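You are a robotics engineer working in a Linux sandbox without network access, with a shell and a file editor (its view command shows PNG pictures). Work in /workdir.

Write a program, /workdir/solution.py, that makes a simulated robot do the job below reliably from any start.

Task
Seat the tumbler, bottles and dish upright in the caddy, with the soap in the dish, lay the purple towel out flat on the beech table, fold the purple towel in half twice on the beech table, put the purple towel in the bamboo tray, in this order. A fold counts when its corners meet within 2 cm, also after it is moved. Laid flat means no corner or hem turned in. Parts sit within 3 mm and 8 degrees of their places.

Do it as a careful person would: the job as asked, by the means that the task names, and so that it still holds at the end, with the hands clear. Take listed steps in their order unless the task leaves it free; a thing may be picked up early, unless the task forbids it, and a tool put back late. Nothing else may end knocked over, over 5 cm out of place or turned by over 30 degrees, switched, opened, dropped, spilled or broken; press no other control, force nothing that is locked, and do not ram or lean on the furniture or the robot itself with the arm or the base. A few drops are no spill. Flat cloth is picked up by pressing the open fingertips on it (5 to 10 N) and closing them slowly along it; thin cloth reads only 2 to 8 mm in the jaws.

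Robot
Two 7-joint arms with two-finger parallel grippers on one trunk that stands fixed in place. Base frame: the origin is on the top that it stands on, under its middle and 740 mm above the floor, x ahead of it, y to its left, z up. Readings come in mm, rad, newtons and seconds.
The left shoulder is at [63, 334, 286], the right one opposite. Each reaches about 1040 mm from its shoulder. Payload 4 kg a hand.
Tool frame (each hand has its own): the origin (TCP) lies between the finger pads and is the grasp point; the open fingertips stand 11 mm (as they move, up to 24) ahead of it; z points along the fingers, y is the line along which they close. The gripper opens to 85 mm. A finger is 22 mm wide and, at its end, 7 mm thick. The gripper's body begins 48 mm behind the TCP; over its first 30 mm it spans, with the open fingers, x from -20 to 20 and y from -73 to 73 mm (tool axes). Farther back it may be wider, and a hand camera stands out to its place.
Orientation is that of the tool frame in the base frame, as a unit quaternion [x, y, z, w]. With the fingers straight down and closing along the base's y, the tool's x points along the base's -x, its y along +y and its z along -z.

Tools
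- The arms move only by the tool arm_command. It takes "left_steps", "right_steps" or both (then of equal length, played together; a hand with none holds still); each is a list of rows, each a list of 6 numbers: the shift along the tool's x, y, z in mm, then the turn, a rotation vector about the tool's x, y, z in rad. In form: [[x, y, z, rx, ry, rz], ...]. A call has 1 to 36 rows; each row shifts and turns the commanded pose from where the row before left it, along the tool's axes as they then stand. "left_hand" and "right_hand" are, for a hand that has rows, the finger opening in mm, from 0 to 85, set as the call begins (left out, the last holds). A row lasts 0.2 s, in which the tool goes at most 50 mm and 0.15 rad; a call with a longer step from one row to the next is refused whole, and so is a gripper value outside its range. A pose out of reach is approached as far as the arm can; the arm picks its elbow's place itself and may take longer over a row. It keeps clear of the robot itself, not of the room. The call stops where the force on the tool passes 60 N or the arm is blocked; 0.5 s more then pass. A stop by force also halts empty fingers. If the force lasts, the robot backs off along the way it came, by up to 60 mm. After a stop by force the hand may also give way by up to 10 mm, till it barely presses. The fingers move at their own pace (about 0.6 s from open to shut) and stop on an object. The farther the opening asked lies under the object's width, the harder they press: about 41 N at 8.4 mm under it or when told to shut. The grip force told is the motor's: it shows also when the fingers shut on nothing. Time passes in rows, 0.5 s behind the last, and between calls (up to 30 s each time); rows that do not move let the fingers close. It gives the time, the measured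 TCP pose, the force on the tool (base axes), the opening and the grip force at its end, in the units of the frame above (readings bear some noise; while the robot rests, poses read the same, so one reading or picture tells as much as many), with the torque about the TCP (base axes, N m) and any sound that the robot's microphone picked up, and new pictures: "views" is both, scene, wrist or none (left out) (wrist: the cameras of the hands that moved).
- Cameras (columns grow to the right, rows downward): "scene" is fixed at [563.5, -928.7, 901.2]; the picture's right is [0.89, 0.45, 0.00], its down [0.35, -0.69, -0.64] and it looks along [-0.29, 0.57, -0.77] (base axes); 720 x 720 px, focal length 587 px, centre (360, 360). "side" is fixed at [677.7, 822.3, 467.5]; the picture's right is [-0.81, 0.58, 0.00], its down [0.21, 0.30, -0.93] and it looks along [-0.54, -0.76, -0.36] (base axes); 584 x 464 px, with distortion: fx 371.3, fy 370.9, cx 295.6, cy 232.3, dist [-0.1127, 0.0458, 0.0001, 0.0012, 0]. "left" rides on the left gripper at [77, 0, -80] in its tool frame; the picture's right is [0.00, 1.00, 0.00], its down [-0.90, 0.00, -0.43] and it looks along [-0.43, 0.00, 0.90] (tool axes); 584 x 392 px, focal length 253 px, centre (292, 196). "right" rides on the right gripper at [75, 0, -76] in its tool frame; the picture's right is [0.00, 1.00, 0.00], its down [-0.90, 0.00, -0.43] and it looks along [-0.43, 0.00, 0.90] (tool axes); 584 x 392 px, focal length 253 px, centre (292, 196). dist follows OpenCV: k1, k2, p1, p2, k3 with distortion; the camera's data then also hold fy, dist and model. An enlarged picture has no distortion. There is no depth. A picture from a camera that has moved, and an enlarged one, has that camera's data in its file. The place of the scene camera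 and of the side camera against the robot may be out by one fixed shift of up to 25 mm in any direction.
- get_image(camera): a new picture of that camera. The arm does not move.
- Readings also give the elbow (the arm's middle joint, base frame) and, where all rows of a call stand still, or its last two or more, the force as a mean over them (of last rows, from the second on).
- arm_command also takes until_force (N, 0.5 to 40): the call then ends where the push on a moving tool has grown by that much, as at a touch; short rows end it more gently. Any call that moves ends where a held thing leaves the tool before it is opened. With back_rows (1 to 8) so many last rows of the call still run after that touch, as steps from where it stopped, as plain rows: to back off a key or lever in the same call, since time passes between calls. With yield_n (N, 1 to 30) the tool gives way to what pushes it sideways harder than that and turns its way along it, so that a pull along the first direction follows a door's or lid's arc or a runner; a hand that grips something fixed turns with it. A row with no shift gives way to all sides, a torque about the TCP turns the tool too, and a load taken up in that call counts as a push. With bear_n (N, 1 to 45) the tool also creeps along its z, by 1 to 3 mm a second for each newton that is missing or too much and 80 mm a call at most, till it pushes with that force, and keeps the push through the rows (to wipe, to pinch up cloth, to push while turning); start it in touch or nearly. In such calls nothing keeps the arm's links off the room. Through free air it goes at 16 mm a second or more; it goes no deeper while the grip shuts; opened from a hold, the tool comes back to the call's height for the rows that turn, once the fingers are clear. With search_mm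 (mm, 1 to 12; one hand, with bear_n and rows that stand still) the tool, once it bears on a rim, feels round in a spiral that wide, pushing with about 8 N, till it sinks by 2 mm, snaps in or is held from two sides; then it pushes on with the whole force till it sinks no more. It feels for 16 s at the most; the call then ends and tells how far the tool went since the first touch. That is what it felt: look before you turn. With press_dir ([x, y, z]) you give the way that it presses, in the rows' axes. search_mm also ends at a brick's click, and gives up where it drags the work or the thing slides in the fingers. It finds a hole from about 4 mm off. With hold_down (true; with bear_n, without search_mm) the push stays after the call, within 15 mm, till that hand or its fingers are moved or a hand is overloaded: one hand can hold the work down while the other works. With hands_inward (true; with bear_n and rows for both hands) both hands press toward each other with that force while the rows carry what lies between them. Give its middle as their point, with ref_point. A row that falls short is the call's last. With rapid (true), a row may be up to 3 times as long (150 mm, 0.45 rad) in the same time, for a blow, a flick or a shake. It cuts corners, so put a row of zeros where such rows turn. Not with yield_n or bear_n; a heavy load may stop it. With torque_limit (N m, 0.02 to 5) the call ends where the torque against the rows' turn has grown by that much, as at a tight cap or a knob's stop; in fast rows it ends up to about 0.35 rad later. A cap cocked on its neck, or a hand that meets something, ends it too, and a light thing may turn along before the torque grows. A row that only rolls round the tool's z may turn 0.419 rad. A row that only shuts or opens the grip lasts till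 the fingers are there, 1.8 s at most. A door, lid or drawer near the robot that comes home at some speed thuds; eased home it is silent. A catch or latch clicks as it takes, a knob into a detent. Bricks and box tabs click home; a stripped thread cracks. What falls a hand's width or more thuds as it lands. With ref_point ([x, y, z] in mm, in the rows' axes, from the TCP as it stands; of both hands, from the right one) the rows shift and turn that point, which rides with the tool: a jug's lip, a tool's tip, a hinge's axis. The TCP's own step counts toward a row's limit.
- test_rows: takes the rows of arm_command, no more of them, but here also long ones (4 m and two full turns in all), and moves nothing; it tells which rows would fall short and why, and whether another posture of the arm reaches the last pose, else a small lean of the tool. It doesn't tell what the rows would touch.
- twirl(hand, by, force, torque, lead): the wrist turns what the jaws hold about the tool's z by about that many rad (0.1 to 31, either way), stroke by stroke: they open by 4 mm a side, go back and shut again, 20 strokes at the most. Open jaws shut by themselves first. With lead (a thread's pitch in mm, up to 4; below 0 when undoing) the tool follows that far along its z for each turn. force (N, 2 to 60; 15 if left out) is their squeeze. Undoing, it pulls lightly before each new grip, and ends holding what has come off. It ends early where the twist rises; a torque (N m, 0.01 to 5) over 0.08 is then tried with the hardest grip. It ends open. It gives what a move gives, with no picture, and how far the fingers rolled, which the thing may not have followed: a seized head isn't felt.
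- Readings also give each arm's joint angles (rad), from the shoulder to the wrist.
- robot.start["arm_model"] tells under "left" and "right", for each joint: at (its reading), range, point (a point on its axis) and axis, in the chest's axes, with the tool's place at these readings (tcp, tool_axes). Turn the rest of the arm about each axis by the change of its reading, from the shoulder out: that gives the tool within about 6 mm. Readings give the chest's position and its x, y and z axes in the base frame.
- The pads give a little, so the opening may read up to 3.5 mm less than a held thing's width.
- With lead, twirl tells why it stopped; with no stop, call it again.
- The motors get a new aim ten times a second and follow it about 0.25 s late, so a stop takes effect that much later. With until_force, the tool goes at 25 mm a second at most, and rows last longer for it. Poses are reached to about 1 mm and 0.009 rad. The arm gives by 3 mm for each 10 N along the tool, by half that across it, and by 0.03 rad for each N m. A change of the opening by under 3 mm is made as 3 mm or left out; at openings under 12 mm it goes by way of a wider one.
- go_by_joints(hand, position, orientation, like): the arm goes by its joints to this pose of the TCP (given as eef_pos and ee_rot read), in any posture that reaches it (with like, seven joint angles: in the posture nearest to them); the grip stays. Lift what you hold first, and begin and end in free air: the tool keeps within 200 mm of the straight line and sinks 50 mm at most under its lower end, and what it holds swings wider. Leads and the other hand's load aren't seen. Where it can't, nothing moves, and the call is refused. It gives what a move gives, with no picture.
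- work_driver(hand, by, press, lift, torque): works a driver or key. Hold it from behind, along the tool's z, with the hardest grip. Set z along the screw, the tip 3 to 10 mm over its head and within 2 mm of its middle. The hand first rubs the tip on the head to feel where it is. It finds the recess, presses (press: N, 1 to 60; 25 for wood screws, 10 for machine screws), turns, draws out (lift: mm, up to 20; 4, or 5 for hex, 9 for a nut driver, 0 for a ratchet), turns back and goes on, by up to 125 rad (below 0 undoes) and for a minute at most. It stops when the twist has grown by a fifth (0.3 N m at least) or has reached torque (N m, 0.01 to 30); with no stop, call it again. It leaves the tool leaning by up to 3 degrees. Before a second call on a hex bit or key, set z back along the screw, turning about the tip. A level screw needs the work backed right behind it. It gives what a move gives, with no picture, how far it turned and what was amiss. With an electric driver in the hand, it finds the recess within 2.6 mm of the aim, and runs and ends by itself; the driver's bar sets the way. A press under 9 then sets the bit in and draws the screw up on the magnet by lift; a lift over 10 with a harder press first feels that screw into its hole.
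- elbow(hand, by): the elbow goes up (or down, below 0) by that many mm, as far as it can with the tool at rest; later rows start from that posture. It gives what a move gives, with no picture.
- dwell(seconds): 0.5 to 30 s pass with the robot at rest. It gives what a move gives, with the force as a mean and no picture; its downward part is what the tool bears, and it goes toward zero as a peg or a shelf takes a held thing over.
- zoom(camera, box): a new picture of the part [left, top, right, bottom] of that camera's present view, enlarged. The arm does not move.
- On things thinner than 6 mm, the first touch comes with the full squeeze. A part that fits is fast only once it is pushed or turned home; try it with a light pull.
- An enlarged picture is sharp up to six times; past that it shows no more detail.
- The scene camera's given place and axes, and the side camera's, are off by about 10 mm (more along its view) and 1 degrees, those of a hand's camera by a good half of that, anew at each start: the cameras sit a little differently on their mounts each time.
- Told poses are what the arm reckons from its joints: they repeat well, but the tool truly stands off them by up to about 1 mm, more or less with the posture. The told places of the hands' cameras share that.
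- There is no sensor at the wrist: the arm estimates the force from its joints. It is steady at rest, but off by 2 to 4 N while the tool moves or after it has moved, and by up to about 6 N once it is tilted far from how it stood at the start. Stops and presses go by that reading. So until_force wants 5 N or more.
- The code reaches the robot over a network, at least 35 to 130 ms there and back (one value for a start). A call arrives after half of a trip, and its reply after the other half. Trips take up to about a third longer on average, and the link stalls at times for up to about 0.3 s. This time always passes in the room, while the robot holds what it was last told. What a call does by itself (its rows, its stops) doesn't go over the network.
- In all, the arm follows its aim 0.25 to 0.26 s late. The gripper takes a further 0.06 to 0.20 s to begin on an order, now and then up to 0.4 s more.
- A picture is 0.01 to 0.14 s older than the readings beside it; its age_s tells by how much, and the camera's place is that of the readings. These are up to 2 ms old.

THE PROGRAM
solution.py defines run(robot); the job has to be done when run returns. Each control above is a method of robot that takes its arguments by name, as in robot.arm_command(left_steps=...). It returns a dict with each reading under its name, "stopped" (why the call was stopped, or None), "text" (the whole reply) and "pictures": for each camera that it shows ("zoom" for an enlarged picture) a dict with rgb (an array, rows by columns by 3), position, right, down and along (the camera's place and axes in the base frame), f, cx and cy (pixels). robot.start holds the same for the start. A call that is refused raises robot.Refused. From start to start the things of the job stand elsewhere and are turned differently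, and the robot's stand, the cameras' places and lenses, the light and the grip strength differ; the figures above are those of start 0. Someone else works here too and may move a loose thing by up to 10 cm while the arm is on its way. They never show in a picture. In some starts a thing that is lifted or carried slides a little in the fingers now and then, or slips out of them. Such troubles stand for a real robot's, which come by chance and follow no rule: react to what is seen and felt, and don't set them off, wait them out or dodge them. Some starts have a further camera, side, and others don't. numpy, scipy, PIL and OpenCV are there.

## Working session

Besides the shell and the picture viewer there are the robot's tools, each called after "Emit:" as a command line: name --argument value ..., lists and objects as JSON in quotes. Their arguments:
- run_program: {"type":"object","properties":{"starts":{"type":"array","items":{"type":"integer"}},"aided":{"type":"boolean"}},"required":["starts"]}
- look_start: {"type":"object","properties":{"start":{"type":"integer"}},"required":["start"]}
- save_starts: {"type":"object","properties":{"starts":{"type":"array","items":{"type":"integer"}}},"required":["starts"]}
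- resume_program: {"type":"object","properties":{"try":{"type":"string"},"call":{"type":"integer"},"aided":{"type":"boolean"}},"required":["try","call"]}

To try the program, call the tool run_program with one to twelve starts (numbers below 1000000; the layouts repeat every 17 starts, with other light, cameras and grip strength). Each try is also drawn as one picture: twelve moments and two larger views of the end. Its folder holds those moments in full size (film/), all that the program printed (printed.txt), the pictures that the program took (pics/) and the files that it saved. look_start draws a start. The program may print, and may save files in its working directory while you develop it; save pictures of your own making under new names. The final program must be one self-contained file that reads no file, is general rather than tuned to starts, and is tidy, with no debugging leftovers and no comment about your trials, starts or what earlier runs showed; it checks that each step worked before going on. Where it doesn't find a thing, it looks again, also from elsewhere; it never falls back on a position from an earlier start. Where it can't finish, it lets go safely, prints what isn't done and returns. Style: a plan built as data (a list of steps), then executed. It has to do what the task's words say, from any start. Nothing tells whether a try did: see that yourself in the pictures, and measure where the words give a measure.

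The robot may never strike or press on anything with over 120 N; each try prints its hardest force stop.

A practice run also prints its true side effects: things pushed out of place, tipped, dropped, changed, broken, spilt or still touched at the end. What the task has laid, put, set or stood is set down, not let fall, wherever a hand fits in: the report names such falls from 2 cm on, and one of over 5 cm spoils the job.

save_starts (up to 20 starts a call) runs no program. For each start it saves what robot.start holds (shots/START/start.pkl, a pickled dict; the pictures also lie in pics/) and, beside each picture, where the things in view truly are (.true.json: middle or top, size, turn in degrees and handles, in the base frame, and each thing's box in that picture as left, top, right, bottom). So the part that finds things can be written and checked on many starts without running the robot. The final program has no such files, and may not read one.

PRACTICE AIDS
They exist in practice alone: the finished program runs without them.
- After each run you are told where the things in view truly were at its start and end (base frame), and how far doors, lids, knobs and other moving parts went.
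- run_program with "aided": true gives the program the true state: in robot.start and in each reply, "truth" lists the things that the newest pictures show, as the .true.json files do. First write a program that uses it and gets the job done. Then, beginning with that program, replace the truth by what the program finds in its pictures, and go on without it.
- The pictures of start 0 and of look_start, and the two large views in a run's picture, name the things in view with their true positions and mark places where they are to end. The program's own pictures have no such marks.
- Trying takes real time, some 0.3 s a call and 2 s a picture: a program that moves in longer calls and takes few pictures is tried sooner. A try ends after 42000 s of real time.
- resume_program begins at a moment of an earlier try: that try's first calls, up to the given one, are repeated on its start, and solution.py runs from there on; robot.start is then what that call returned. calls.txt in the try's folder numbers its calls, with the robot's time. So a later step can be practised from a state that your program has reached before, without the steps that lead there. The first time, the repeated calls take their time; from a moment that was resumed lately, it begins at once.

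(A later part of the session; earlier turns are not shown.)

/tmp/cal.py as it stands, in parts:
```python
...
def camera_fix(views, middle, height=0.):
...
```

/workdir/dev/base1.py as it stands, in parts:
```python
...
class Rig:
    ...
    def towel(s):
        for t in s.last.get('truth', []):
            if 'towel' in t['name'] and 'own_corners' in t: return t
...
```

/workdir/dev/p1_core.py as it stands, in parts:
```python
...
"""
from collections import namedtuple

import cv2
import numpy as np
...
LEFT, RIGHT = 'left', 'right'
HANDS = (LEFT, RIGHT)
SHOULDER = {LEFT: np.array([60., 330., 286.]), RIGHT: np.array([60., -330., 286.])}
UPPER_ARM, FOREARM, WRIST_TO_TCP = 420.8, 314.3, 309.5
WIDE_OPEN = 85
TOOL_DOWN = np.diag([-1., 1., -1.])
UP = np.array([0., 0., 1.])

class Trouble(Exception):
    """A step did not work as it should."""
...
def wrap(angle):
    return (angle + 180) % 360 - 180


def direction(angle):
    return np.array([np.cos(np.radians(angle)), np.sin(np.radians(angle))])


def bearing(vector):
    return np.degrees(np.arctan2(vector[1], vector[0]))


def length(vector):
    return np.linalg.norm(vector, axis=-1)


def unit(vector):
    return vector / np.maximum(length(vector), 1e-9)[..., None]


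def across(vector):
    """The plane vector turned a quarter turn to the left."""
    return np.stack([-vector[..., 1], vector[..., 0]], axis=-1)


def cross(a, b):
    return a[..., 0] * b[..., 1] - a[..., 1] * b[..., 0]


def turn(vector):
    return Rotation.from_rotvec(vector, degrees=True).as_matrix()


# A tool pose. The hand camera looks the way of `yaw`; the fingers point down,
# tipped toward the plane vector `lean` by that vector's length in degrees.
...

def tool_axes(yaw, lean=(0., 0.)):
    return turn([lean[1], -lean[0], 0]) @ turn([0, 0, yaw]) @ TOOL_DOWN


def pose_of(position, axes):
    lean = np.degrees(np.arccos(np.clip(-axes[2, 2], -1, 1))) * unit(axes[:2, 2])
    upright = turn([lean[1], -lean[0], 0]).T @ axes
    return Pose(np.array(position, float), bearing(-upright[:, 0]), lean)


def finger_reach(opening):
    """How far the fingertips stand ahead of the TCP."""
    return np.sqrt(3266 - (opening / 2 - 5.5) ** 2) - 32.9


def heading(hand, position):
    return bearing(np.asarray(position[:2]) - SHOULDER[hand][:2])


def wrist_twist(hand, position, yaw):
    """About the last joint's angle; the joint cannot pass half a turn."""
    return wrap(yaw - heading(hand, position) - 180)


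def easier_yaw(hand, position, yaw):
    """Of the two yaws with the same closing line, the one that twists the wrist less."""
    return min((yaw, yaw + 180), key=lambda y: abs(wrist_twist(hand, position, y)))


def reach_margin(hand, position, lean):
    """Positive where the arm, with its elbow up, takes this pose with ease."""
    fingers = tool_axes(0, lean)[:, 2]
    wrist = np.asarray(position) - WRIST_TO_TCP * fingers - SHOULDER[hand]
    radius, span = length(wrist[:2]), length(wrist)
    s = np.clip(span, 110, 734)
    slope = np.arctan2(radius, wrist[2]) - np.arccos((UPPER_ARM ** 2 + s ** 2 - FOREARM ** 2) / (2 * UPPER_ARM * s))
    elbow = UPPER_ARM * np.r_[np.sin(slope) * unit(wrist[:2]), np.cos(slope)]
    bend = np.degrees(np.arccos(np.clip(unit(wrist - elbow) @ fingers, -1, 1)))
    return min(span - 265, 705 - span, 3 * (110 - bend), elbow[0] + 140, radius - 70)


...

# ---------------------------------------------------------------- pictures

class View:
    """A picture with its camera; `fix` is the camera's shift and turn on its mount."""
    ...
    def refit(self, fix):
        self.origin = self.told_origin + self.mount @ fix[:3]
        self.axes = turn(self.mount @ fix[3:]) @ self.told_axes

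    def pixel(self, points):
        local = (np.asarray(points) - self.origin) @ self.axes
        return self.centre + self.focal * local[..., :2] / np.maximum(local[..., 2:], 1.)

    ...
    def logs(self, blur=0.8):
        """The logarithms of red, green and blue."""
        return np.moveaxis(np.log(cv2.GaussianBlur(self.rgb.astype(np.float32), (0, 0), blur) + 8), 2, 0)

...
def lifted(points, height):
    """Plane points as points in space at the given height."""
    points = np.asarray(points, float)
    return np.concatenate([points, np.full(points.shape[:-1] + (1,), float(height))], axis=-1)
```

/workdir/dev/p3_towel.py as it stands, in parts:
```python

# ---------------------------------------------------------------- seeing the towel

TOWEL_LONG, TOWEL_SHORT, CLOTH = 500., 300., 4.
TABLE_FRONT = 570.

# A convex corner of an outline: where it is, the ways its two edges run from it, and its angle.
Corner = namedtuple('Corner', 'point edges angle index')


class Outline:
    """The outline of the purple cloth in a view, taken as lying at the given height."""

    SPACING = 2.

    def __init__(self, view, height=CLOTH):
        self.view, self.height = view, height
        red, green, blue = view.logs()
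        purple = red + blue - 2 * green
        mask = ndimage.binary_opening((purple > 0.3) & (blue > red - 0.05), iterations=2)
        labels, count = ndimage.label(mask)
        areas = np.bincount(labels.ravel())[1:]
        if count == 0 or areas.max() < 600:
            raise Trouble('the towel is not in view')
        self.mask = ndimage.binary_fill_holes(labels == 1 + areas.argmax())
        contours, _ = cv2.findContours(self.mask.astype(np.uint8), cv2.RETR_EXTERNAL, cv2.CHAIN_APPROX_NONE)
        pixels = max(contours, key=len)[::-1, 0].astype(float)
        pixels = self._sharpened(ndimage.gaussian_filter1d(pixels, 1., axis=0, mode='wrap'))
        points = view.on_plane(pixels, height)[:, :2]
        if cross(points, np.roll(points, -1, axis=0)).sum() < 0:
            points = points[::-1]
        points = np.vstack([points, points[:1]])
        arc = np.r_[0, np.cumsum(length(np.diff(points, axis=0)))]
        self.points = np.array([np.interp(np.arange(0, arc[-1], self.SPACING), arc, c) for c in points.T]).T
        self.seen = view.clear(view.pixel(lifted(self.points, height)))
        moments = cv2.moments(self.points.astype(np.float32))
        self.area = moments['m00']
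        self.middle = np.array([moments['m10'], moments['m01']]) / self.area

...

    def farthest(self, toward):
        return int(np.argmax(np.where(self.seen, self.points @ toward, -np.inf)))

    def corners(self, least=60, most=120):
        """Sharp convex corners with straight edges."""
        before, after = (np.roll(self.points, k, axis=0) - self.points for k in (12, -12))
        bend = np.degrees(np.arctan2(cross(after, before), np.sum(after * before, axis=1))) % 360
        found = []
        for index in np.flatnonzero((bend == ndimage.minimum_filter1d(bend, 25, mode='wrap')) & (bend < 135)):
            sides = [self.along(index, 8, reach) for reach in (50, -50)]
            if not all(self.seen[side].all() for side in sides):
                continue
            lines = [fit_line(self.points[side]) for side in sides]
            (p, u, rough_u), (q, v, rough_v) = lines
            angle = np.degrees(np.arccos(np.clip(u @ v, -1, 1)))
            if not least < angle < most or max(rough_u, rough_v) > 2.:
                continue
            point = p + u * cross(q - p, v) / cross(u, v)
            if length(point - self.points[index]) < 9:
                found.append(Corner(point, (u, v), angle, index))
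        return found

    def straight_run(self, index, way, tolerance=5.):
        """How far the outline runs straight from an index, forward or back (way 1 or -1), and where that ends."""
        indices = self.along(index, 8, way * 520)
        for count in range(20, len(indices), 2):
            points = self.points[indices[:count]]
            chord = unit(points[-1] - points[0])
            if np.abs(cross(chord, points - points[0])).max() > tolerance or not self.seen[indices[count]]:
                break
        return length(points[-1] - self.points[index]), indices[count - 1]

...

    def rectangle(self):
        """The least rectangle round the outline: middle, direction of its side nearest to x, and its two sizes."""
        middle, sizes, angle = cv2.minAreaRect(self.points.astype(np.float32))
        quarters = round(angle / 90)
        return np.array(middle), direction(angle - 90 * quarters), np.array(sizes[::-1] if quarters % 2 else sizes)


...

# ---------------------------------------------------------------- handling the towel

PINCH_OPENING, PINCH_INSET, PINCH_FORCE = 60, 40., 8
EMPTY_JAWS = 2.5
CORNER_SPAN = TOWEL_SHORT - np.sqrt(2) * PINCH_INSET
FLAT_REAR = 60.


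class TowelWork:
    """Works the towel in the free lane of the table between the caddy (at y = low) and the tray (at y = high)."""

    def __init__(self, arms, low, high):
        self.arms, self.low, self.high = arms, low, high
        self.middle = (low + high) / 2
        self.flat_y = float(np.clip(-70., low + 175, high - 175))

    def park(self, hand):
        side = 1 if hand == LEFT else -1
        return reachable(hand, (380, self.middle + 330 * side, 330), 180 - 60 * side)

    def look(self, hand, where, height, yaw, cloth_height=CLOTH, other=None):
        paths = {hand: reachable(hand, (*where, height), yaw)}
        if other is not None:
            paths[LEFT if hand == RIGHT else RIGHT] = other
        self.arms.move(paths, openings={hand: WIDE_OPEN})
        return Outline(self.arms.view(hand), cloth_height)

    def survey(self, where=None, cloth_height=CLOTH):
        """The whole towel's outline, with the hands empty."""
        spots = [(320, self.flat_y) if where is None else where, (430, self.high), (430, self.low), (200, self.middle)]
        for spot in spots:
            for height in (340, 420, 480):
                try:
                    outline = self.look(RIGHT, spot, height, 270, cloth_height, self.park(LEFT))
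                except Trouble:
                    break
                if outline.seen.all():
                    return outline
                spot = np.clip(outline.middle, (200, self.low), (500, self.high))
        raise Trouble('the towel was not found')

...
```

View /tmp/m1.png

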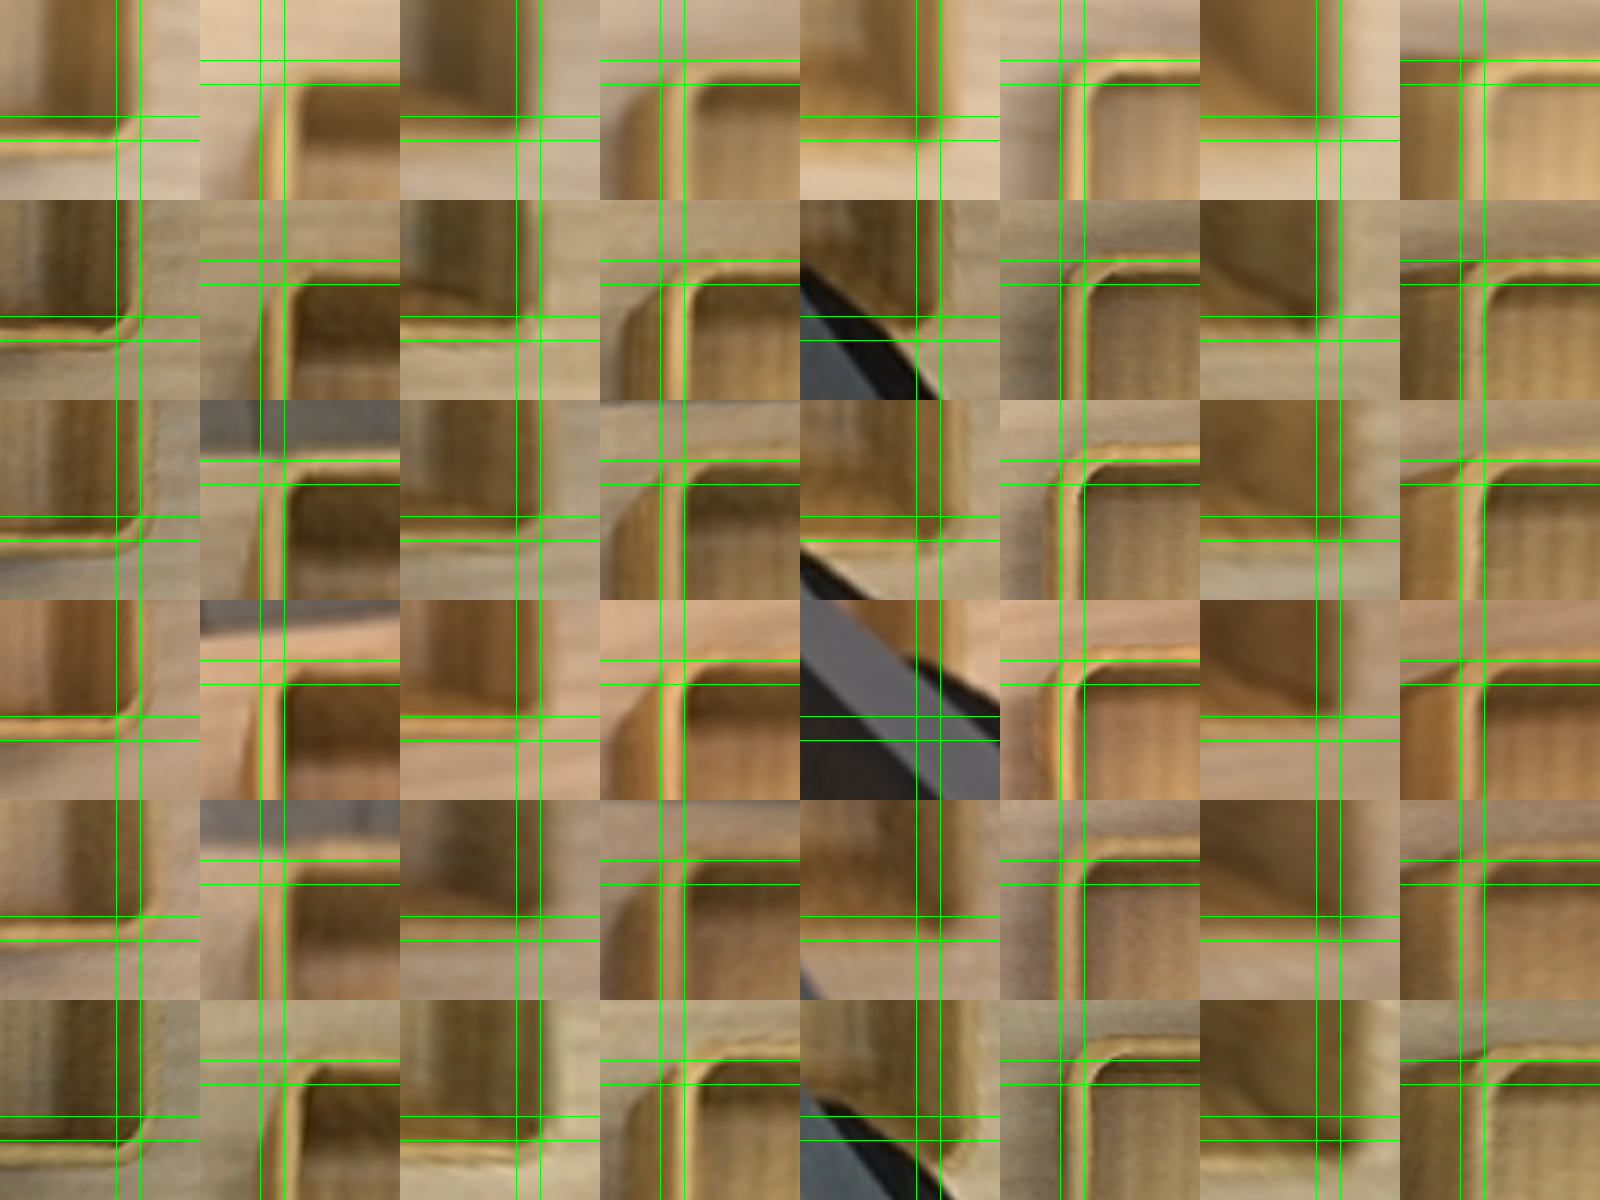

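```bash
cd /workdir && cp dev/p1_core.py dev/old_p1.py && cp dev/p3_towel.py dev/old_p3.py && python - <<'E'
s=open('dev/p1_core.py').read()
a=s.index('def reach_margin'); b=s.index('# ---------------------------------------------------------------- pictures')
new='''def elbow_and_wrist(hand, position, axes):
    """Where these joints are with the elbow up."""
    wrist = position - WRIST_TO_TCP * axes[:, 2] - SHOULDER[hand]
    span = np.clip(length(wrist), 110, 734)
    slope = (np.arctan2(length(wrist[:2]), wrist[2])
             - np.arccos((UPPER_ARM ** 2 + span ** 2 - FOREARM ** 2) / (2 * UPPER_ARM * span)))
    return SHOULDER[hand] + UPPER_ARM * np.r_[np.sin(slope) * unit(wrist[:2]), np.cos(slope)], SHOULDER[hand] + wrist


def reach_margin(hand, position, axes):
    """Positive where the arm takes this pose with ease and its elbow stays over the table."""
    elbow, wrist = elbow_and_wrist(hand, position, axes)
    span, radius = length(wrist - SHOULDER[hand]), length((wrist - SHOULDER[hand])[:2])
    bend = np.degrees(np.arccos(np.clip(unit(wrist - elbow) @ axes[:, 2], -1, 1)))
    return min(span - 265, 705 - span, 3 * (110 - bend), elbow[0] + 80, radius - 70)


def balls(start, end, radius):
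    """A rod as a row of balls (x, y, z, radius)."""
    count = int(length(np.subtract(end, start)) / radius) + 2
    return np.column_stack([np.linspace(start, end, count), np.full(count, float(radius))])


def gap(these, those):
    return np.min(length(these[:, None, :3] - those[:, :3]) - these[:, None, 3] - those[:, 3])


HAND_SHAPE = np.vstack([
    balls((0, 0, -310), (0, 0, -115), 46),      # wrist
    balls((0, -50, -70), (0, 50, -70), 22),     # knuckles
    balls((0, 0, -50), (0, 0, 10), 16),         # fingers
    balls((-45, 0, -85), (-45, 0, -115), 20),   # cable box
    balls((45, 0, -110), (80, 0, -88), 19),     # camera
    balls((62, -32, -152), (62, 32, -152), 24)])
TRUNK_SHAPE = np.vstack([
    balls((0, 0, 0), (0, 0, 900), 18), balls((0, 0, 0), (0, 0, 30), 46), balls((-90, 0, 108), (45, 0, 108), 26),
    *[balls(shoulder * (1, 1, 0), shoulder, 52) for shoulder in SHOULDER.values()]])


def hand_shape(position, axes):
    return np.column_stack([position + HAND_SHAPE[:, :3] @ axes.T, HAND_SHAPE[:, 3]])


def arm_shape(hand, position, axes):
    elbow, wrist = elbow_and_wrist(hand, position, axes)
    return np.vstack([balls(SHOULDER[hand], elbow, 50), balls(elbow, wrist, 46), hand_shape(position, axes)])


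def arms_gap(poses):
    return gap(*(arm_shape(hand, poses[hand].position, poses[hand].axes) for hand in HANDS))


# ---------------------------------------------------------------- the arms

class Arms:
    """Motion and readings."""

    def __init__(self, robot):
        self.robot = robot
        self.state = dict(robot.start)
        self.camera_fix = {hand: np.zeros(6) for hand in HANDS}
        self.obstacles = TRUNK_SHAPE

    def call(self, name, **arguments):
        try:
            reply = getattr(self.robot, name)(**arguments)
        except self.robot.Refused as refusal:
            raise Trouble(f'{name} was refused: {refusal}') from refusal
        self.state.update(reply)
        return reply

    def position(self, hand):
        return np.array(self.state[f'{hand}_eef_pos'], float)

    def axes(self, hand):
        return Rotation.from_quat(self.state[f'{hand}_ee_rot']).as_matrix()

    def pose(self, hand):
        return pose_of(self.position(hand), self.axes(hand))

    def opening(self, hand):
        return self.state[f'{hand}_opening']

    def force(self, hand):
        return np.array(self.state[f'{hand}_contact_force'], float)

    def reachable(self, hand, point, yaw, along=None, lean=(0., 0.), ahead=0.):
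        """The pose with the point so far ahead of the TCP, and the least further lean (along a line) that it needs."""
        along = direction(heading(hand, point)) if along is None else along
        for tip in sorted(range(-45, 76, 3), key=abs):
            axes = tool_axes(yaw, lean + tip * along)
            position = np.asarray(point, float) - ahead * axes[:, 2]
            if reach_margin(hand, position, axes) > 0 and gap(hand_shape(position, axes), self.obstacles) > 10:
                return Pose(position, yaw, lean + tip * along)
        raise Trouble(f'the {hand} hand cannot reach {np.round(point)}')

    def shifted(self, hand, shift):
        pose = self.pose(hand)
        return pose._replace(position=pose.position + shift)

    def at_height(self, hand, height):
        pose = self.pose(hand)
        return self.reachable(hand, (*pose.position[:2], height), pose.yaw)

    def _waypoints(self, hand, poses):
        """The present pose and the given ones as vectors, each yaw wound into the wrist's range."""
        here = self.pose(hand)
        joint = -SIDE[hand] * np.degrees(self.state[f'{hand}_joint angles'][6])
        twists = [joint + wrap(wrist_twist(hand, here.position, here.yaw) - joint)]
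        for previous, pose in zip([here] + poses, poses):
            twist = wrist_twist(hand, pose.position, pose.yaw)
            if abs(wrap(pose.yaw - previous.yaw)) < 1:
                twist = twists[-1] + wrap(twist - twists[-1])
            twists.append(twist)
        return np.array([[*pose.position, heading(hand, pose.position) + 180 + twist, *pose.lean]
                         for pose, twist in zip([here] + poses, twists)])

    def _check_way(self, tracks):
        """Refuses a move that would bring a hand against an obstacle, or the arms against each other."""
        gaps = []
        for moment in zip(*tracks.values()):
            poses = {hand: self.pose(hand) for hand in HANDS} | dict(zip(tracks, moment))
            gaps.append([arms_gap(poses)] + [gap(hand_shape(p.position, p.axes), self.obstacles) for p in moment])
        if np.any(np.min(gaps, axis=0) < np.minimum(gaps[0], 0) - 2):
            raise Trouble('the way is not clear')

    def raise_elbow(self, hand):
        """Brings an elbow that has wandered back to where the clearance checks take it to be."""
        elbow, _ = elbow_and_wrist(hand, self.position(hand), self.axes(hand))
        if length(elbow - self.state[f'{hand}_elbow']) > 90:
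            self.call('elbow', hand=hand, by=float(elbow[2] - self.state[f'{hand}_elbow'][2] + 10))

    def move(self, paths, step=45., swing=8., openings=None, rest=0, **options):
        """Takes each hand through its poses. Returns whether a touch that was asked for ended the move."""
        paths = {hand: path if isinstance(path, list) else [path] for hand, path in paths.items()}
        points = {hand: self._waypoints(hand, path) for hand, path in paths.items()}
        legs = np.array([np.diff(p, axis=0) for p in points.values()])
        counts = np.ceil(np.maximum(length(legs[..., :3]) / step, 1.03 * length(legs[..., 3:]) / swing).max(axis=0))
        times = np.concatenate([[0]] + [i + np.arange(1, n + 1) / n for i, n in enumerate(np.maximum(counts, 1))])
        tracks, rows = {}, {}
        for hand, p in points.items():
            line = np.array([np.interp(times, np.arange(len(p)), column) for column in p.T]).T
            track = tracks[hand] = [Pose(q[:3], q[3], q[4:]) for q in line]
            rows[hand] = [[*(a.axes.T @ (b.position - a.position)), *Rotation.from_matrix(a.axes.T @ b.axes).as_rotvec()]
                          for a, b in zip(track, track[1:])] + [[0.] * 6] * rest
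        self._check_way(tracks)
        options.update({f'{hand}_hand': float(np.clip(width, 0, WIDE_OPEN)) for hand, width in (openings or {}).items()})
        for first in range(0, len(times) - 1 + rest, 36):
            part = {f'{hand}_steps': np.array(r[first:first + 36]).tolist() for hand, r in rows.items()}
            stopped = self.call('arm_command', **part, **options)['stopped']
            if stopped and 'until_force' in options and 'left the tool' not in stopped:
                return True
            if stopped:
                raise Trouble(stopped)
        for hand, p in points.items():
            if length(self.position(hand) - p[-1, :3]) > 20:
                raise Trouble(f'the {hand} hand fell short of {np.round(p[-1, :3])}')
            if p[-1, 2] > 200:
                self.raise_elbow(hand)
        return False

    def unfold(self, hand):
        """Turns a wrist that is bent the other way round into its usual posture."""
        joints = self.state[f'{hand}_joint angles']
        if joints[5] < 0 or abs(joints[4]) > 2:
            here = self.position(hand)
            facing = heading(hand, here)
            self.call('go_by_joints', hand=hand, position=[*here[:2], max(here[2], 320.)],
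                      orientation=Rotation.from_matrix(tool_axes(facing + 180)).as_quat().tolist(),
                      like=[-SIDE[hand] * np.radians(facing), 0.5, 0., 1.1, 0., 1.5, 0.])

    def grip(self, openings, rows=1, **options):
        for hand, width in openings.items():
            options.update({f'{hand}_hand': float(np.clip(width, 0, WIDE_OPEN)), f'{hand}_steps': [[0.] * 6] * rows})
        return self.call('arm_command', **options)

    def view(self, hand, box=None):
        if box is None:
            picture = self.call('get_image', camera=hand)['pictures'][hand]
        else:
            picture = self.call('zoom', camera=hand, box=[int(round(b)) for b in box])['pictures']['zoom']
        return View(picture, self.axes(hand), self.camera_fix[hand])

    def calibrate(self, centres):
        """Turns each hand about its camera, finds how the camera sits on its mount, and returns the views."""
        views = {hand: [] for hand in centres}
        for spin, tip in ((-85, 0), (0, 20), (0, -20), (85, 0)):
            poses = {}
            for hand, centre in centres.items():
                yaw = heading(hand, centre) + 180 + SIDE[hand] * spin
                lean = tip * across(direction(yaw)) - 8 * direction(yaw)
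                told = self.robot.start['pictures'][hand]['position'] - np.array(self.robot.start[f'{hand}_eef_pos'])
                offset = Rotation.from_quat(self.robot.start[f'{hand}_ee_rot']).inv().apply(told)
                poses[hand] = Pose(centre - tool_axes(yaw, lean) @ offset, yaw, lean)
            self.move(poses, openings={hand: WIDE_OPEN for hand in centres}, rest=1)
            for hand in centres:
                views[hand].append(self.view(hand))
        for hand, centre in centres.items():
            self.camera_fix[hand] = align(views[hand], centre[:2])
        return views


'''
s=s[:a]+new+s[b:]
s=s.replace("HANDS = (LEFT, RIGHT)\n","HANDS = (LEFT, RIGHT)\nOTHER = {LEFT: RIGHT, RIGHT: LEFT}\nSIDE = {LEFT: 1, RIGHT: -1}\n")
s=s.replace("WIDE_OPEN = 85\n","WIDE_OPEN = 85\nTABLE_FRONT = 570.\n")
s=s.replace("from collections import namedtuple\n","from collections import namedtuple\nfrom itertools import combinations, product\n")
a=s.index('# A tool pose.'); b=s.index('def pose_of')
s=s[:a]+'''def tool_axes(yaw, lean=(0., 0.)):
    return turn([lean[1], -lean[0], 0]) @ turn([0, 0, yaw]) @ TOOL_DOWN


class Pose(namedtuple('Pose', 'position yaw lean', defaults=[(0., 0.)])):
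    """A tool pose. The hand camera looks the way of `yaw`; the fingers point down,
    tipped toward the plane vector `lean` by that vector's length in degrees."""

    @property
    def axes(self):
        return tool_axes(self.yaw, self.lean)


'''+s[b:]
s+='''

def align(views, middle):
    """The camera's shift and turn on its mount that make views from one spot agree; the views take it on."""
    xs, ys = np.arange(middle[0] - 260, TABLE_FRONT + 20, 1.5), middle[1] + np.arange(-260, 260, 1.5)
    grid = lifted(np.stack(np.meshgrid(xs, ys), axis=-1), 8)
    greys = [view.logs(0.6).mean(axis=0) for view in views]
    clear = [ndimage.binary_erosion(view.clear(view.pixel(grid)), iterations=12)[::3, ::3] for view in views]
    usual = np.array([5, 5, 5, 0.5, 0.5, 0.5])

    def mismatch(fix, blur):
        plans = []
        for view, grey in zip(views, greys):
            view.refit(fix * usual)
            plan = cv2.remap(grey, view.pixel(grid).astype(np.float32), None, cv2.INTER_CUBIC, None, cv2.BORDER_REPLICATE)
            plans.append((cv2.GaussianBlur(plan, (0, 0), blur) - cv2.GaussianBlur(plan, (0, 0), 2.5 * blur))[::3, ::3])
        return np.concatenate([40 * (plans[i] - plans[j])[clear[i] & clear[j]]
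                               for i, j in combinations(range(len(views)), 2)] + [fix])

    fix = np.zeros(6)
    for blur in (6, 6, 6, 3, 3, 3, 1.5, 1.5, 1.2, 1.2):
        errors = mismatch(fix, blur)
        slopes = np.column_stack([(mismatch(fix + step, blur) - errors) / 0.1 for step in 0.1 * np.eye(6)])
        weights = 1 / np.sqrt(1 + errors ** 2)
        fix -= np.linalg.lstsq(slopes * weights[:, None], errors * weights, rcond=None)[0]
    for view in views:
        view.refit(fix * usual)
    return fix * usual
'''
open('dev/p1_core.py','w').write(s)

s=open('dev/p3_towel.py').read()
head='''
# ---------------------------------------------------------------- seeing the towel

TOWEL_LONG, TOWEL_SHORT, CLOTH = 500., 300., 4.

# A convex corner of an outline: where it is, its angle and its index on the outline.
Corner = namedtuple('Corner', 'point angle index')
# A straight stretch of an outline, with the cloth on its left; `whole` if it is a full side of the towel.
Edge = namedtuple('Edge', 'start end whole')


def cloth_mask(view):
    red, green, blue = view.logs()
    mask = ndimage.binary_opening((red + blue - 2 * green > 0.3) & (blue > red - 0.05), iterations=2)
    labels, count = ndimage.label(mask)
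    areas = np.bincount(labels.ravel())[1:]
    if count == 0 or areas.max() < 600:
        raise Trouble('the towel is not in view')
    return ndimage.binary_fill_holes(labels == 1 + areas.argmax())


def tip_ray(view, distance):
    """The line of sight to the middle of the lowest finger's length of a hanging cloth."""
    rays = view.ray(np.argwhere(cloth_mask(view))[:, ::-1])
    lowest = rays[np.argmin(rays[:, 2] / length(rays[:, :2]))]
    return unit(rays[length(rays - lowest) < 42 / distance].mean(axis=0))


def meeting_point(origins, rays):
    """The point nearest to some lines of sight, and its greatest distance from one of them."""
    aside = np.eye(3) - np.einsum('ni,nj->nij', rays, rays)
    point = np.linalg.solve(aside.sum(axis=0), np.einsum('nij,nj->i', aside, origins))
    return point, length(np.einsum('nij,nj->ni', aside, point - origins)).max()


'''
a=s.index('class Outline'); b=s.index('# ---------------------------------------------------------------- handling')
o=s[a:b]
i=o.index("        red, green, blue = view.logs()"); j=o.index("        contours, _")
o=o[:i]+o[j:]
o=o.replace("self.mask.astype(np.uint8)","cloth_mask(view).astype(np.uint8)")
o=o.replace("Corner(point, (u, v), angle, index)","Corner(point, angle, index)")
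i=o.index("    def farthest"); j=o.index("    def corners")
o=o[:i]+'''    def depth(self, point):
        """How far inside the outline a point lies."""
        return cv2.pointPolygonTest(self.points.astype(np.float32), tuple(map(float, point)), True)

'''+o[j:]
i=o.index("    def straight_run"); j=o.index("    def rectangle")
o=o[:i]+'''    def straight_run(self, index, way, tolerance=10.):
        """Where the outline stops running straight from an index, forward or back (way 1 or -1)."""
        indices = self.along(index, 8, way * 540)
        for count in range(20, len(indices), 2):
            points = self.points[indices[:count]]
            chord = unit(points[-1] - points[0])
            if np.abs(cross(chord, points - points[0])).max() > tolerance or not self.seen[indices[count]]:
                break
        return self.points[indices[count - 6]]

    def edges(self):
        """The straight stretches that begin at a square corner and are long enough to hold the towel by."""
        corners, found = self.corners(75, 105), []
        for corner, way in product(corners, (1, -1)):
            end = self.straight_run(corner.index, way)
            mates = [c.point for c in corners if length(c.point - end) < 30]
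            end = mates[0] if mates else end
            size = length(end - corner.point)
            whole = bool(mates) and min(abs(size - TOWEL_LONG), abs(size - TOWEL_SHORT)) < 15
            if size > 210:
                found.append(Edge(*(corner.point, end)[::way], whole))
        return found

'''+o[j:]
o=o.replace("def corners(self, least=60, most=120)","def corners(self, least, most)")
body='''# ---------------------------------------------------------------- handling the towel

FINGERTIP = 23.     # ahead of the TCP
PINCH_OPENING, PINCH_FORCE, HEM_INSET = 60, 8, 42.
PINCH_TAKES = PINCH_OPENING / 2     # the cloth on each side of a pinch that goes into the jaws
FLAT_REAR = 72.
HANG_X, HANG_HEIGHT, TIP_HEIGHT = 420., 775., 240.


def level(hand, position, roll):
    """A pose that points toward the other arm's side, with the camera below (roll 0) or above (roll 180)."""
    return Pose(np.array(position, float), 180 + SIDE[hand] * (90 - roll), np.array([0., -90. * SIDE[hand]]))


class TowelWork:
    """Works the towel in the free lane of the table between the caddy (at y = low) and the tray (at y = high)."""

    def __init__(self, arms, low, high):
        self.arms, self.low, self.high = arms, low, high
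        self.middle = (low + high) / 2
        self.flat_y = float(np.clip(-60., low + 180, high - 170))

    # ---- looking

    def park(self, hand):
        return self.arms.reachable(hand, (400, self.middle + 340 * SIDE[hand], 330), 180)

    def survey(self, cloth_height=CLOTH, spot=None):
        """The towel's outline, as whole as can be had, with the hands empty."""
        arms, outlines = self.arms, []
        spot = (330, self.flat_y) if spot is None else spot
        spares = [(430, self.high), (430, self.low), (200, self.middle)]
        for yaw, height in ((270, 370), (180, 420), (270, 440), (180, 440), (270, 440)):
            arms.move({RIGHT: arms.reachable(RIGHT, (*spot, height), yaw), LEFT: self.park(LEFT)},
                      openings={RIGHT: WIDE_OPEN})
            try:
                outlines.append(Outline(arms.view(RIGHT), cloth_height))
            except Trouble:
                spares.append(spares.pop(0))
                spot = spares[-1]
                continue
            if outlines[-1].seen.all():
                return outlines[-1]
            if len(outlines) == 3:
                break
            spot = np.clip(outlines[-1].middle, (220, self.low), (480, self.high - 60))
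        if not outlines:
            raise Trouble('the towel was not found')
        return max(outlines, key=lambda outline: outline.area)

    def is_free(self, point, margin):
        return self.low + margin < point[1] < self.high - margin and 60 + margin < point[0] < TABLE_FRONT - margin

    # ---- holding

    def holds(self, hand):
        return 0.9 < self.arms.opening(hand) < 45

    def carry(self, paths, step=35., **options):
        self.arms.move(paths, step=step, **options)
        if not all(self.holds(hand) for hand in paths):
            raise Trouble('the cloth slipped out')

    def pinch(self, paths, opening=PINCH_OPENING, force=PINCH_FORCE):
        """Brings the open fingertips down along the paths, presses them on the cloth and shuts them."""
        self.arms.move(paths, openings={hand: opening for hand in paths})
        self.arms.grip({hand: 0 for hand in paths}, bear_n=force)
        if not all(self.arms.opening(hand) > 2.5 and self.holds(hand) for hand in paths):
            raise Trouble('the jaws caught no cloth')

    def release(self, hands, opening=WIDE_OPEN, follow=(0., 0.)):
        """Lets go, moving by `follow` as the fingers open, and rises."""
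        arms = self.arms
        arms.move({hand: arms.shifted(hand, (*follow, 0)) for hand in hands}, step=10, rest=2,
                  openings={hand: opening for hand in hands})
        arms.move({hand: [arms.shifted(hand, 90 * UP), arms.at_height(hand, 260)] for hand in hands})

    def put_down(self):
        """Lowers whatever cloth the hands hold onto the lane, lets go and takes the hands away."""
        arms = self.arms
        holding = [hand for hand in HANDS if self.holds(hand)]
        if holding and max(arms.position(hand)[2] for hand in holding) < 90:
            self.release(holding)
            holding = []
        for hand in sorted(set(HANDS) - set(holding), key=lambda h: -arms.position(h)[2]):
            clear = arms.shifted(hand, max(0, 240 - arms.position(hand)[2]) * UP)
            arms.move({hand: [clear, self.park(hand)]}, openings={hand: WIDE_OPEN})
        if holding:
            aside = 130 * (len(holding) - 1)
            arms.move({hand: [arms.reachable(hand, (370, self.middle + aside * SIDE[hand], z), 180) for z in (420, 70)]
                       for hand in holding}, step=35)
            self.release(holding)

    # ---- from a heap to a towel folded along its diagonal

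    def hang_from(self, outline, attempt):
        """One hand pinches the towel at a corner, or else at an end, and holds it up. Returns that hand."""
        arms = self.arms
        spots = {index: outline.points[index] + 40 * outline.inward(index) for index in range(0, len(outline.points), 3)}
        free = [index for index, spot in spots.items() if self.is_free(spot, 40)]
        if not free:
            raise Trouble('no part of the towel lies free')
        index = max(free, key=lambda i: outline.points[i] @ direction(137 * attempt + FIRST_WAY))
        hand = LEFT if spots[index][1] > self.high - 120 else RIGHT
        yaw = easier_yaw(hand, spots[index], bearing(outline.inward(index)))
        arms.move({h: self.park(h) for h in HANDS})
        self.pinch({hand: [arms.reachable(hand, (*spots[index], z), yaw, direction(yaw), ahead=FINGERTIP)
                           for z in (180, 60, 16)]})
        self.carry({hand: [arms.at_height(hand, 330), level(hand, (HANG_X, self.middle, HANG_HEIGHT), 180)]}, rest=4)
        return hand

    def take_tip(self, hand):
        """Takes the lowest tip of the towel that hangs from the other hand, and returns the distance between the grips."""
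        arms, holder, side = self.arms, OTHER[hand], SIDE[hand]

        def sight(shift):
            arms.move({hand: level(hand, (HANG_X + shift, self.middle + 190 * side, TIP_HEIGHT + 55), 0)},
                      openings={hand: WIDE_OPEN}, rest=1)
            view = arms.view(hand)
            return view.origin, tip_ray(view, 270)

        for _ in range(3):
            origin, ray = sight(0)
            height = origin[2] + ray[2] * (self.middle - origin[1]) / ray[1]
            lift = np.clip(arms.position(holder)[2] + TIP_HEIGHT - height, 470, HANG_HEIGHT + 40)
            self.carry({holder: level(holder, (HANG_X, self.middle, lift), 180)}, rest=2)
            tip, miss = meeting_point(*map(np.array, zip(sight(-60), sight(60))))
            if miss > 12 or length(tip - (HANG_X, self.middle, TIP_HEIGHT)) > 150 or tip[2] < 200:
                continue
            arms.move({hand: [level(hand, tip + (0, back * side, 0), 0) for back in (110, 50, 0)]}, step=30)
            arms.grip({hand: 0})
            if self.holds(hand):
                return length(arms.position(hand) - arms.position(holder))
        raise Trouble('the hanging tip was not caught')

    def hand_over(self, hand, distance):
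        """Both hands hold the towel: this one takes it up, and the other lets go."""
        arms, other, aside = self.arms, OTHER[hand], max(60., 0.25 * distance)
        self.carry({hand: [level(hand, (HANG_X, self.middle + aside * SIDE[hand], 520), 90),
                           level(hand, (HANG_X, self.middle, HANG_HEIGHT), 180)],
                    other: [level(other, (HANG_X, self.middle + aside * SIDE[other], 520), 90),
                            level(other, (HANG_X, self.middle + 1.6 * aside * SIDE[other], HANG_HEIGHT - 0.65 * distance), 0)]})
        arms.grip({other: WIDE_OPEN})
        arms.move({other: arms.shifted(other, (0, 60 * SIDE[other], 0))}, rest=3)

    def lay_diagonal(self, distance):
        """The hands hold opposite corners: the towel is drawn out and laid down doubled, which bares a short edge."""
        arms, angle = self.arms, 72
        line, ahead = direction(angle), direction(angle - 90)
        yaws = {LEFT: angle + 180, RIGHT: angle + 40}
        end = np.array([400, max(self.low + 80, -260)])
        self.carry({hand: arms.reachable(hand, (400, -20 + 0.36 * distance * SIDE[hand], 480), yaws[hand],
                                         lean=np.array([0., -35. * SIDE[hand]])) for hand in HANDS})

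        def places(*stations):
            return {RIGHT: [arms.reachable(RIGHT, (*(end - back * ahead), z), yaws[RIGHT]) for back, z in stations],
                    LEFT: [arms.reachable(LEFT, (*(end - back * ahead + (distance - SLACK) * line), max(z, 70)), yaws[LEFT])
                           for back, z in stations]}
        self.carry(places((200, 420), (280, 350)), rest=3)
        self.carry(places((280, 290), (240, 235), (110, 110), (0, 42)))
        self.release(HANDS)

    def open_up(self, outline, attempt):
        """A hanging towel ends in a corner, and one that hangs from a corner ends in the opposite one."""
        hand = OTHER[self.hang_from(outline, attempt)]
        distance = self.take_tip(hand)
        for _ in range(4):
            self.hand_over(hand, distance)
            hand = OTHER[hand]
            distance = self.take_tip(hand)
            if distance > 495:
                return self.lay_diagonal(distance)
        raise Trouble('no two opposite corners were caught')

    # ---- two hands side by side

    def abreast(self, stations, span, flips, tip=(0., 0.), pinching=False):
        """Paths for the fingertips of both hands; a station is the place midway and the bearing from right to left."""
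        paths = {hand: [] for hand in HANDS}
        for point, height, angle in stations:
            line = direction(angle)
            for spread in range(0, 31, 5):
                poses = {hand: self.arms.reachable(hand, (*(point + SIDE[hand] * span / 2 * line), height),
                                                   angle + flips[hand], line if pinching else None,
                                                   tip - SIDE[hand] * spread * line, FINGERTIP) for hand in HANDS}
                if arms_gap(poses) > 15:
                    break
            else:
                raise Trouble('the hands would touch')
            for hand, pose in poses.items():
                paths[hand].append(pose._replace(position=pose.position + 11 * np.sin(np.radians(length(pose.lean))) * UP))
        return paths

    def drape(self, points, trailing, end, hang, thickness=CLOTH, opening=PINCH_OPENING, force=PINCH_FORCE, tip=0):
        """Pinches the towel across the line through two points, lets it hang, and draws it down onto the table.

        The hands finish with their middle at `end`, and the cloth, `hang` long, lies from there the way of `trailing`.
        """
        final = 90 if abs(trailing[0]) > abs(trailing[1]) else 0
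        final += wrap(2 * (bearing(trailing) + 90 - final)) / 2
        first = final + wrap(2 * (bearing(points[1] - points[0]) - final)) / 2
        middle, span = np.mean(points, axis=0), length(points[1] - points[0])
        down = [(middle, z, first) for z in (200, 50, thickness + 3)]
        up = [(middle, 100, first), (end + (hang - 80) * trailing, hang + 50, final),
              (end + (hang + 60) * trailing, hang + 40, final)]
        out = [(end + away * trailing, z, final)
               for away, z in ((hang + 45, hang - 15), (0.55 * hang, 0.45 * hang), (40, thickness + 25), (0, thickness + 8))]
        plans = []
        for flips in ({LEFT: a, RIGHT: b} for a, b in product((0, 180), repeat=2)):
            try:
                legs = [self.abreast(down, span, flips, pinching=True), self.abreast(up, span - 3, flips),
                        self.abreast(out, span - 3, flips, tip * trailing)]
            except Trouble:
                continue
            cost = 0
            for hand in HANDS:
                poses = [pose for leg in legs for pose in leg[hand]]
                twists = np.unwrap([wrist_twist(hand, pose.position, pose.yaw) for pose in poses], period=360)
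                cost += 1000 * (np.abs(twists).max() > 155) + np.abs(twists).max() / 10 + length(poses[2].lean)
            plans.append((cost, legs))
        cost, legs = min(plans, key=lambda plan: plan[0], default=(np.inf, None))
        if cost >= 1000:
            raise Trouble('the hands cannot take this hold')
        self.arms.move({hand: self.park(hand) for hand in HANDS})
        self.pinch(legs[0], opening, force)
        self.carry(legs[1], rest=4)
        self.carry(legs[2], step=30)
        self.release(HANDS, opening + 10, -PINCH_TAKES * trailing)

    # ---- laying flat

    def hem_points(self, outline, edge, deeper=0.):
        """The places nearest to an edge's ends where both fingers land on cloth that lies on the table."""
        along = unit(edge.end - edge.start)
        inward, points = across(along), []
        for end, way in ((edge.start, along), (edge.end, -along)):
            for distance in range(16, 130, 4):
                rim = outline.points[np.argmin(length(outline.points - end - distance * way)
                                               + 3 * np.abs((outline.points - end) @ way - distance))]
                point = rim + (HEM_INSET + deeper) * inward
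                fingers = [point + k * PINCH_TAKES * inward for k in (-1, 1)]
                if outline.depth(fingers[1]) > 14 + deeper and all(self.is_free(f, 8) for f in fingers):
                    points.append(point)
                    break
        return points if len(points) == 2 and length(points[1] - points[0]) > 165 else None

    def lay_by_edge(self, outline, edge, deeper=0.):
        """Hangs the towel from an edge and lays it out with its length along x."""
        inset = HEM_INSET + deeper + PINCH_TAKES
        if length(edge.end - edge.start) < TOWEL_SHORT + 25:
            trailing, end, hang = direction(0), (FLAT_REAR + inset, self.flat_y), TOWEL_LONG - inset
        else:
            trailing, hang = direction(90), TOWEL_SHORT - inset
            end = (FLAT_REAR + TOWEL_LONG / 2, self.flat_y - TOWEL_SHORT / 2 + inset)
        points = self.hem_points(outline, edge, deeper)
        off_centre = (np.mean(points, axis=0) - (edge.start + edge.end) / 2) @ unit(edge.end - edge.start)
        line = across(trailing) * np.sign(across(trailing) @ (edge.end - edge.start))
        self.drape(points, trailing, end + off_centre * line, hang, force=PINCH_FORCE + deeper / 3)

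    @staticmethod
    def is_flat(outline):
        _, _, sizes = outline.rectangle()
        return (np.abs(sizes - (TOWEL_LONG, TOWEL_SHORT)).max() < 15 and outline.area > 0.96 * sizes.prod()
                and len(outline.corners(80, 100)) == 4)
'''
open('dev/p3_towel.py','w').write(head+o+body)
E
sed -n 1,75p dev/p3_towel.py | tail -32
```

```text
        pixels = max(contours, key=len)[::-1, 0].astype(float)
        pixels = self._sharpened(ndimage.gaussian_filter1d(pixels, 1., axis=0, mode='wrap'))
        points = view.on_plane(pixels, height)[:, :2]
        if cross(points, np.roll(points, -1, axis=0)).sum() < 0:
            points = points[::-1]
        points = np.vstack([points, points[:1]])
        arc = np.r_[0, np.cumsum(length(np.diff(points, axis=0)))]
        self.points = np.array([np.interp(np.arange(0, arc[-1], self.SPACING), arc, c) for c in points.T]).T
        self.seen = view.clear(view.pixel(lifted(self.points, height)))
        moments = cv2.moments(self.points.astype(np.float32))
        self.area = moments['m00']
        self.middle = np.array([moments['m10'], moments['m01']]) / self.area

    def _sharpened(self, pixels):
        """Moves each outline pixel to where the colour changes most."""
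        rgb = cv2.GaussianBlur(self.view.rgb.astype(np.float32), (0, 0), 0.8)
        tint = (rgb[..., 2] - rgb[..., 1]) / (rgb.sum(axis=2) + 30)
        normal = across(unit(np.roll(pixels, -2, axis=0) - np.roll(pixels, 2, axis=0)))
        offsets = np.arange(-3, 3.1, 0.5)
        change = np.abs(np.gradient(sample(tint, pixels[:, None] + offsets[:, None] * normal[:, None]), axis=1)) ** 2
        shift = change @ offsets / (change.sum(axis=1) + 1e-9)
        return pixels + ndimage.gaussian_filter1d(shift, 1., mode='wrap')[:, None] * normal

    def along(self, index, start, stop):
        """Indices of the outline from `start` to `stop` mm past an index (before it, where negative)."""
        steps = np.arange(abs(start), abs(stop) + 1, self.SPACING) * np.sign(stop) / self.SPACING
        return (index + steps.astype(int)) % len(self.points)

    def inward(self, index, span=50):
        """The direction that halves the outline's angle at an index."""
        ends = self.points[[self.along(index, span, span)[0], self.along(index, span, -span)[0]]]
        back, ahead = unit(ends - self.points[index])[::-1]
```

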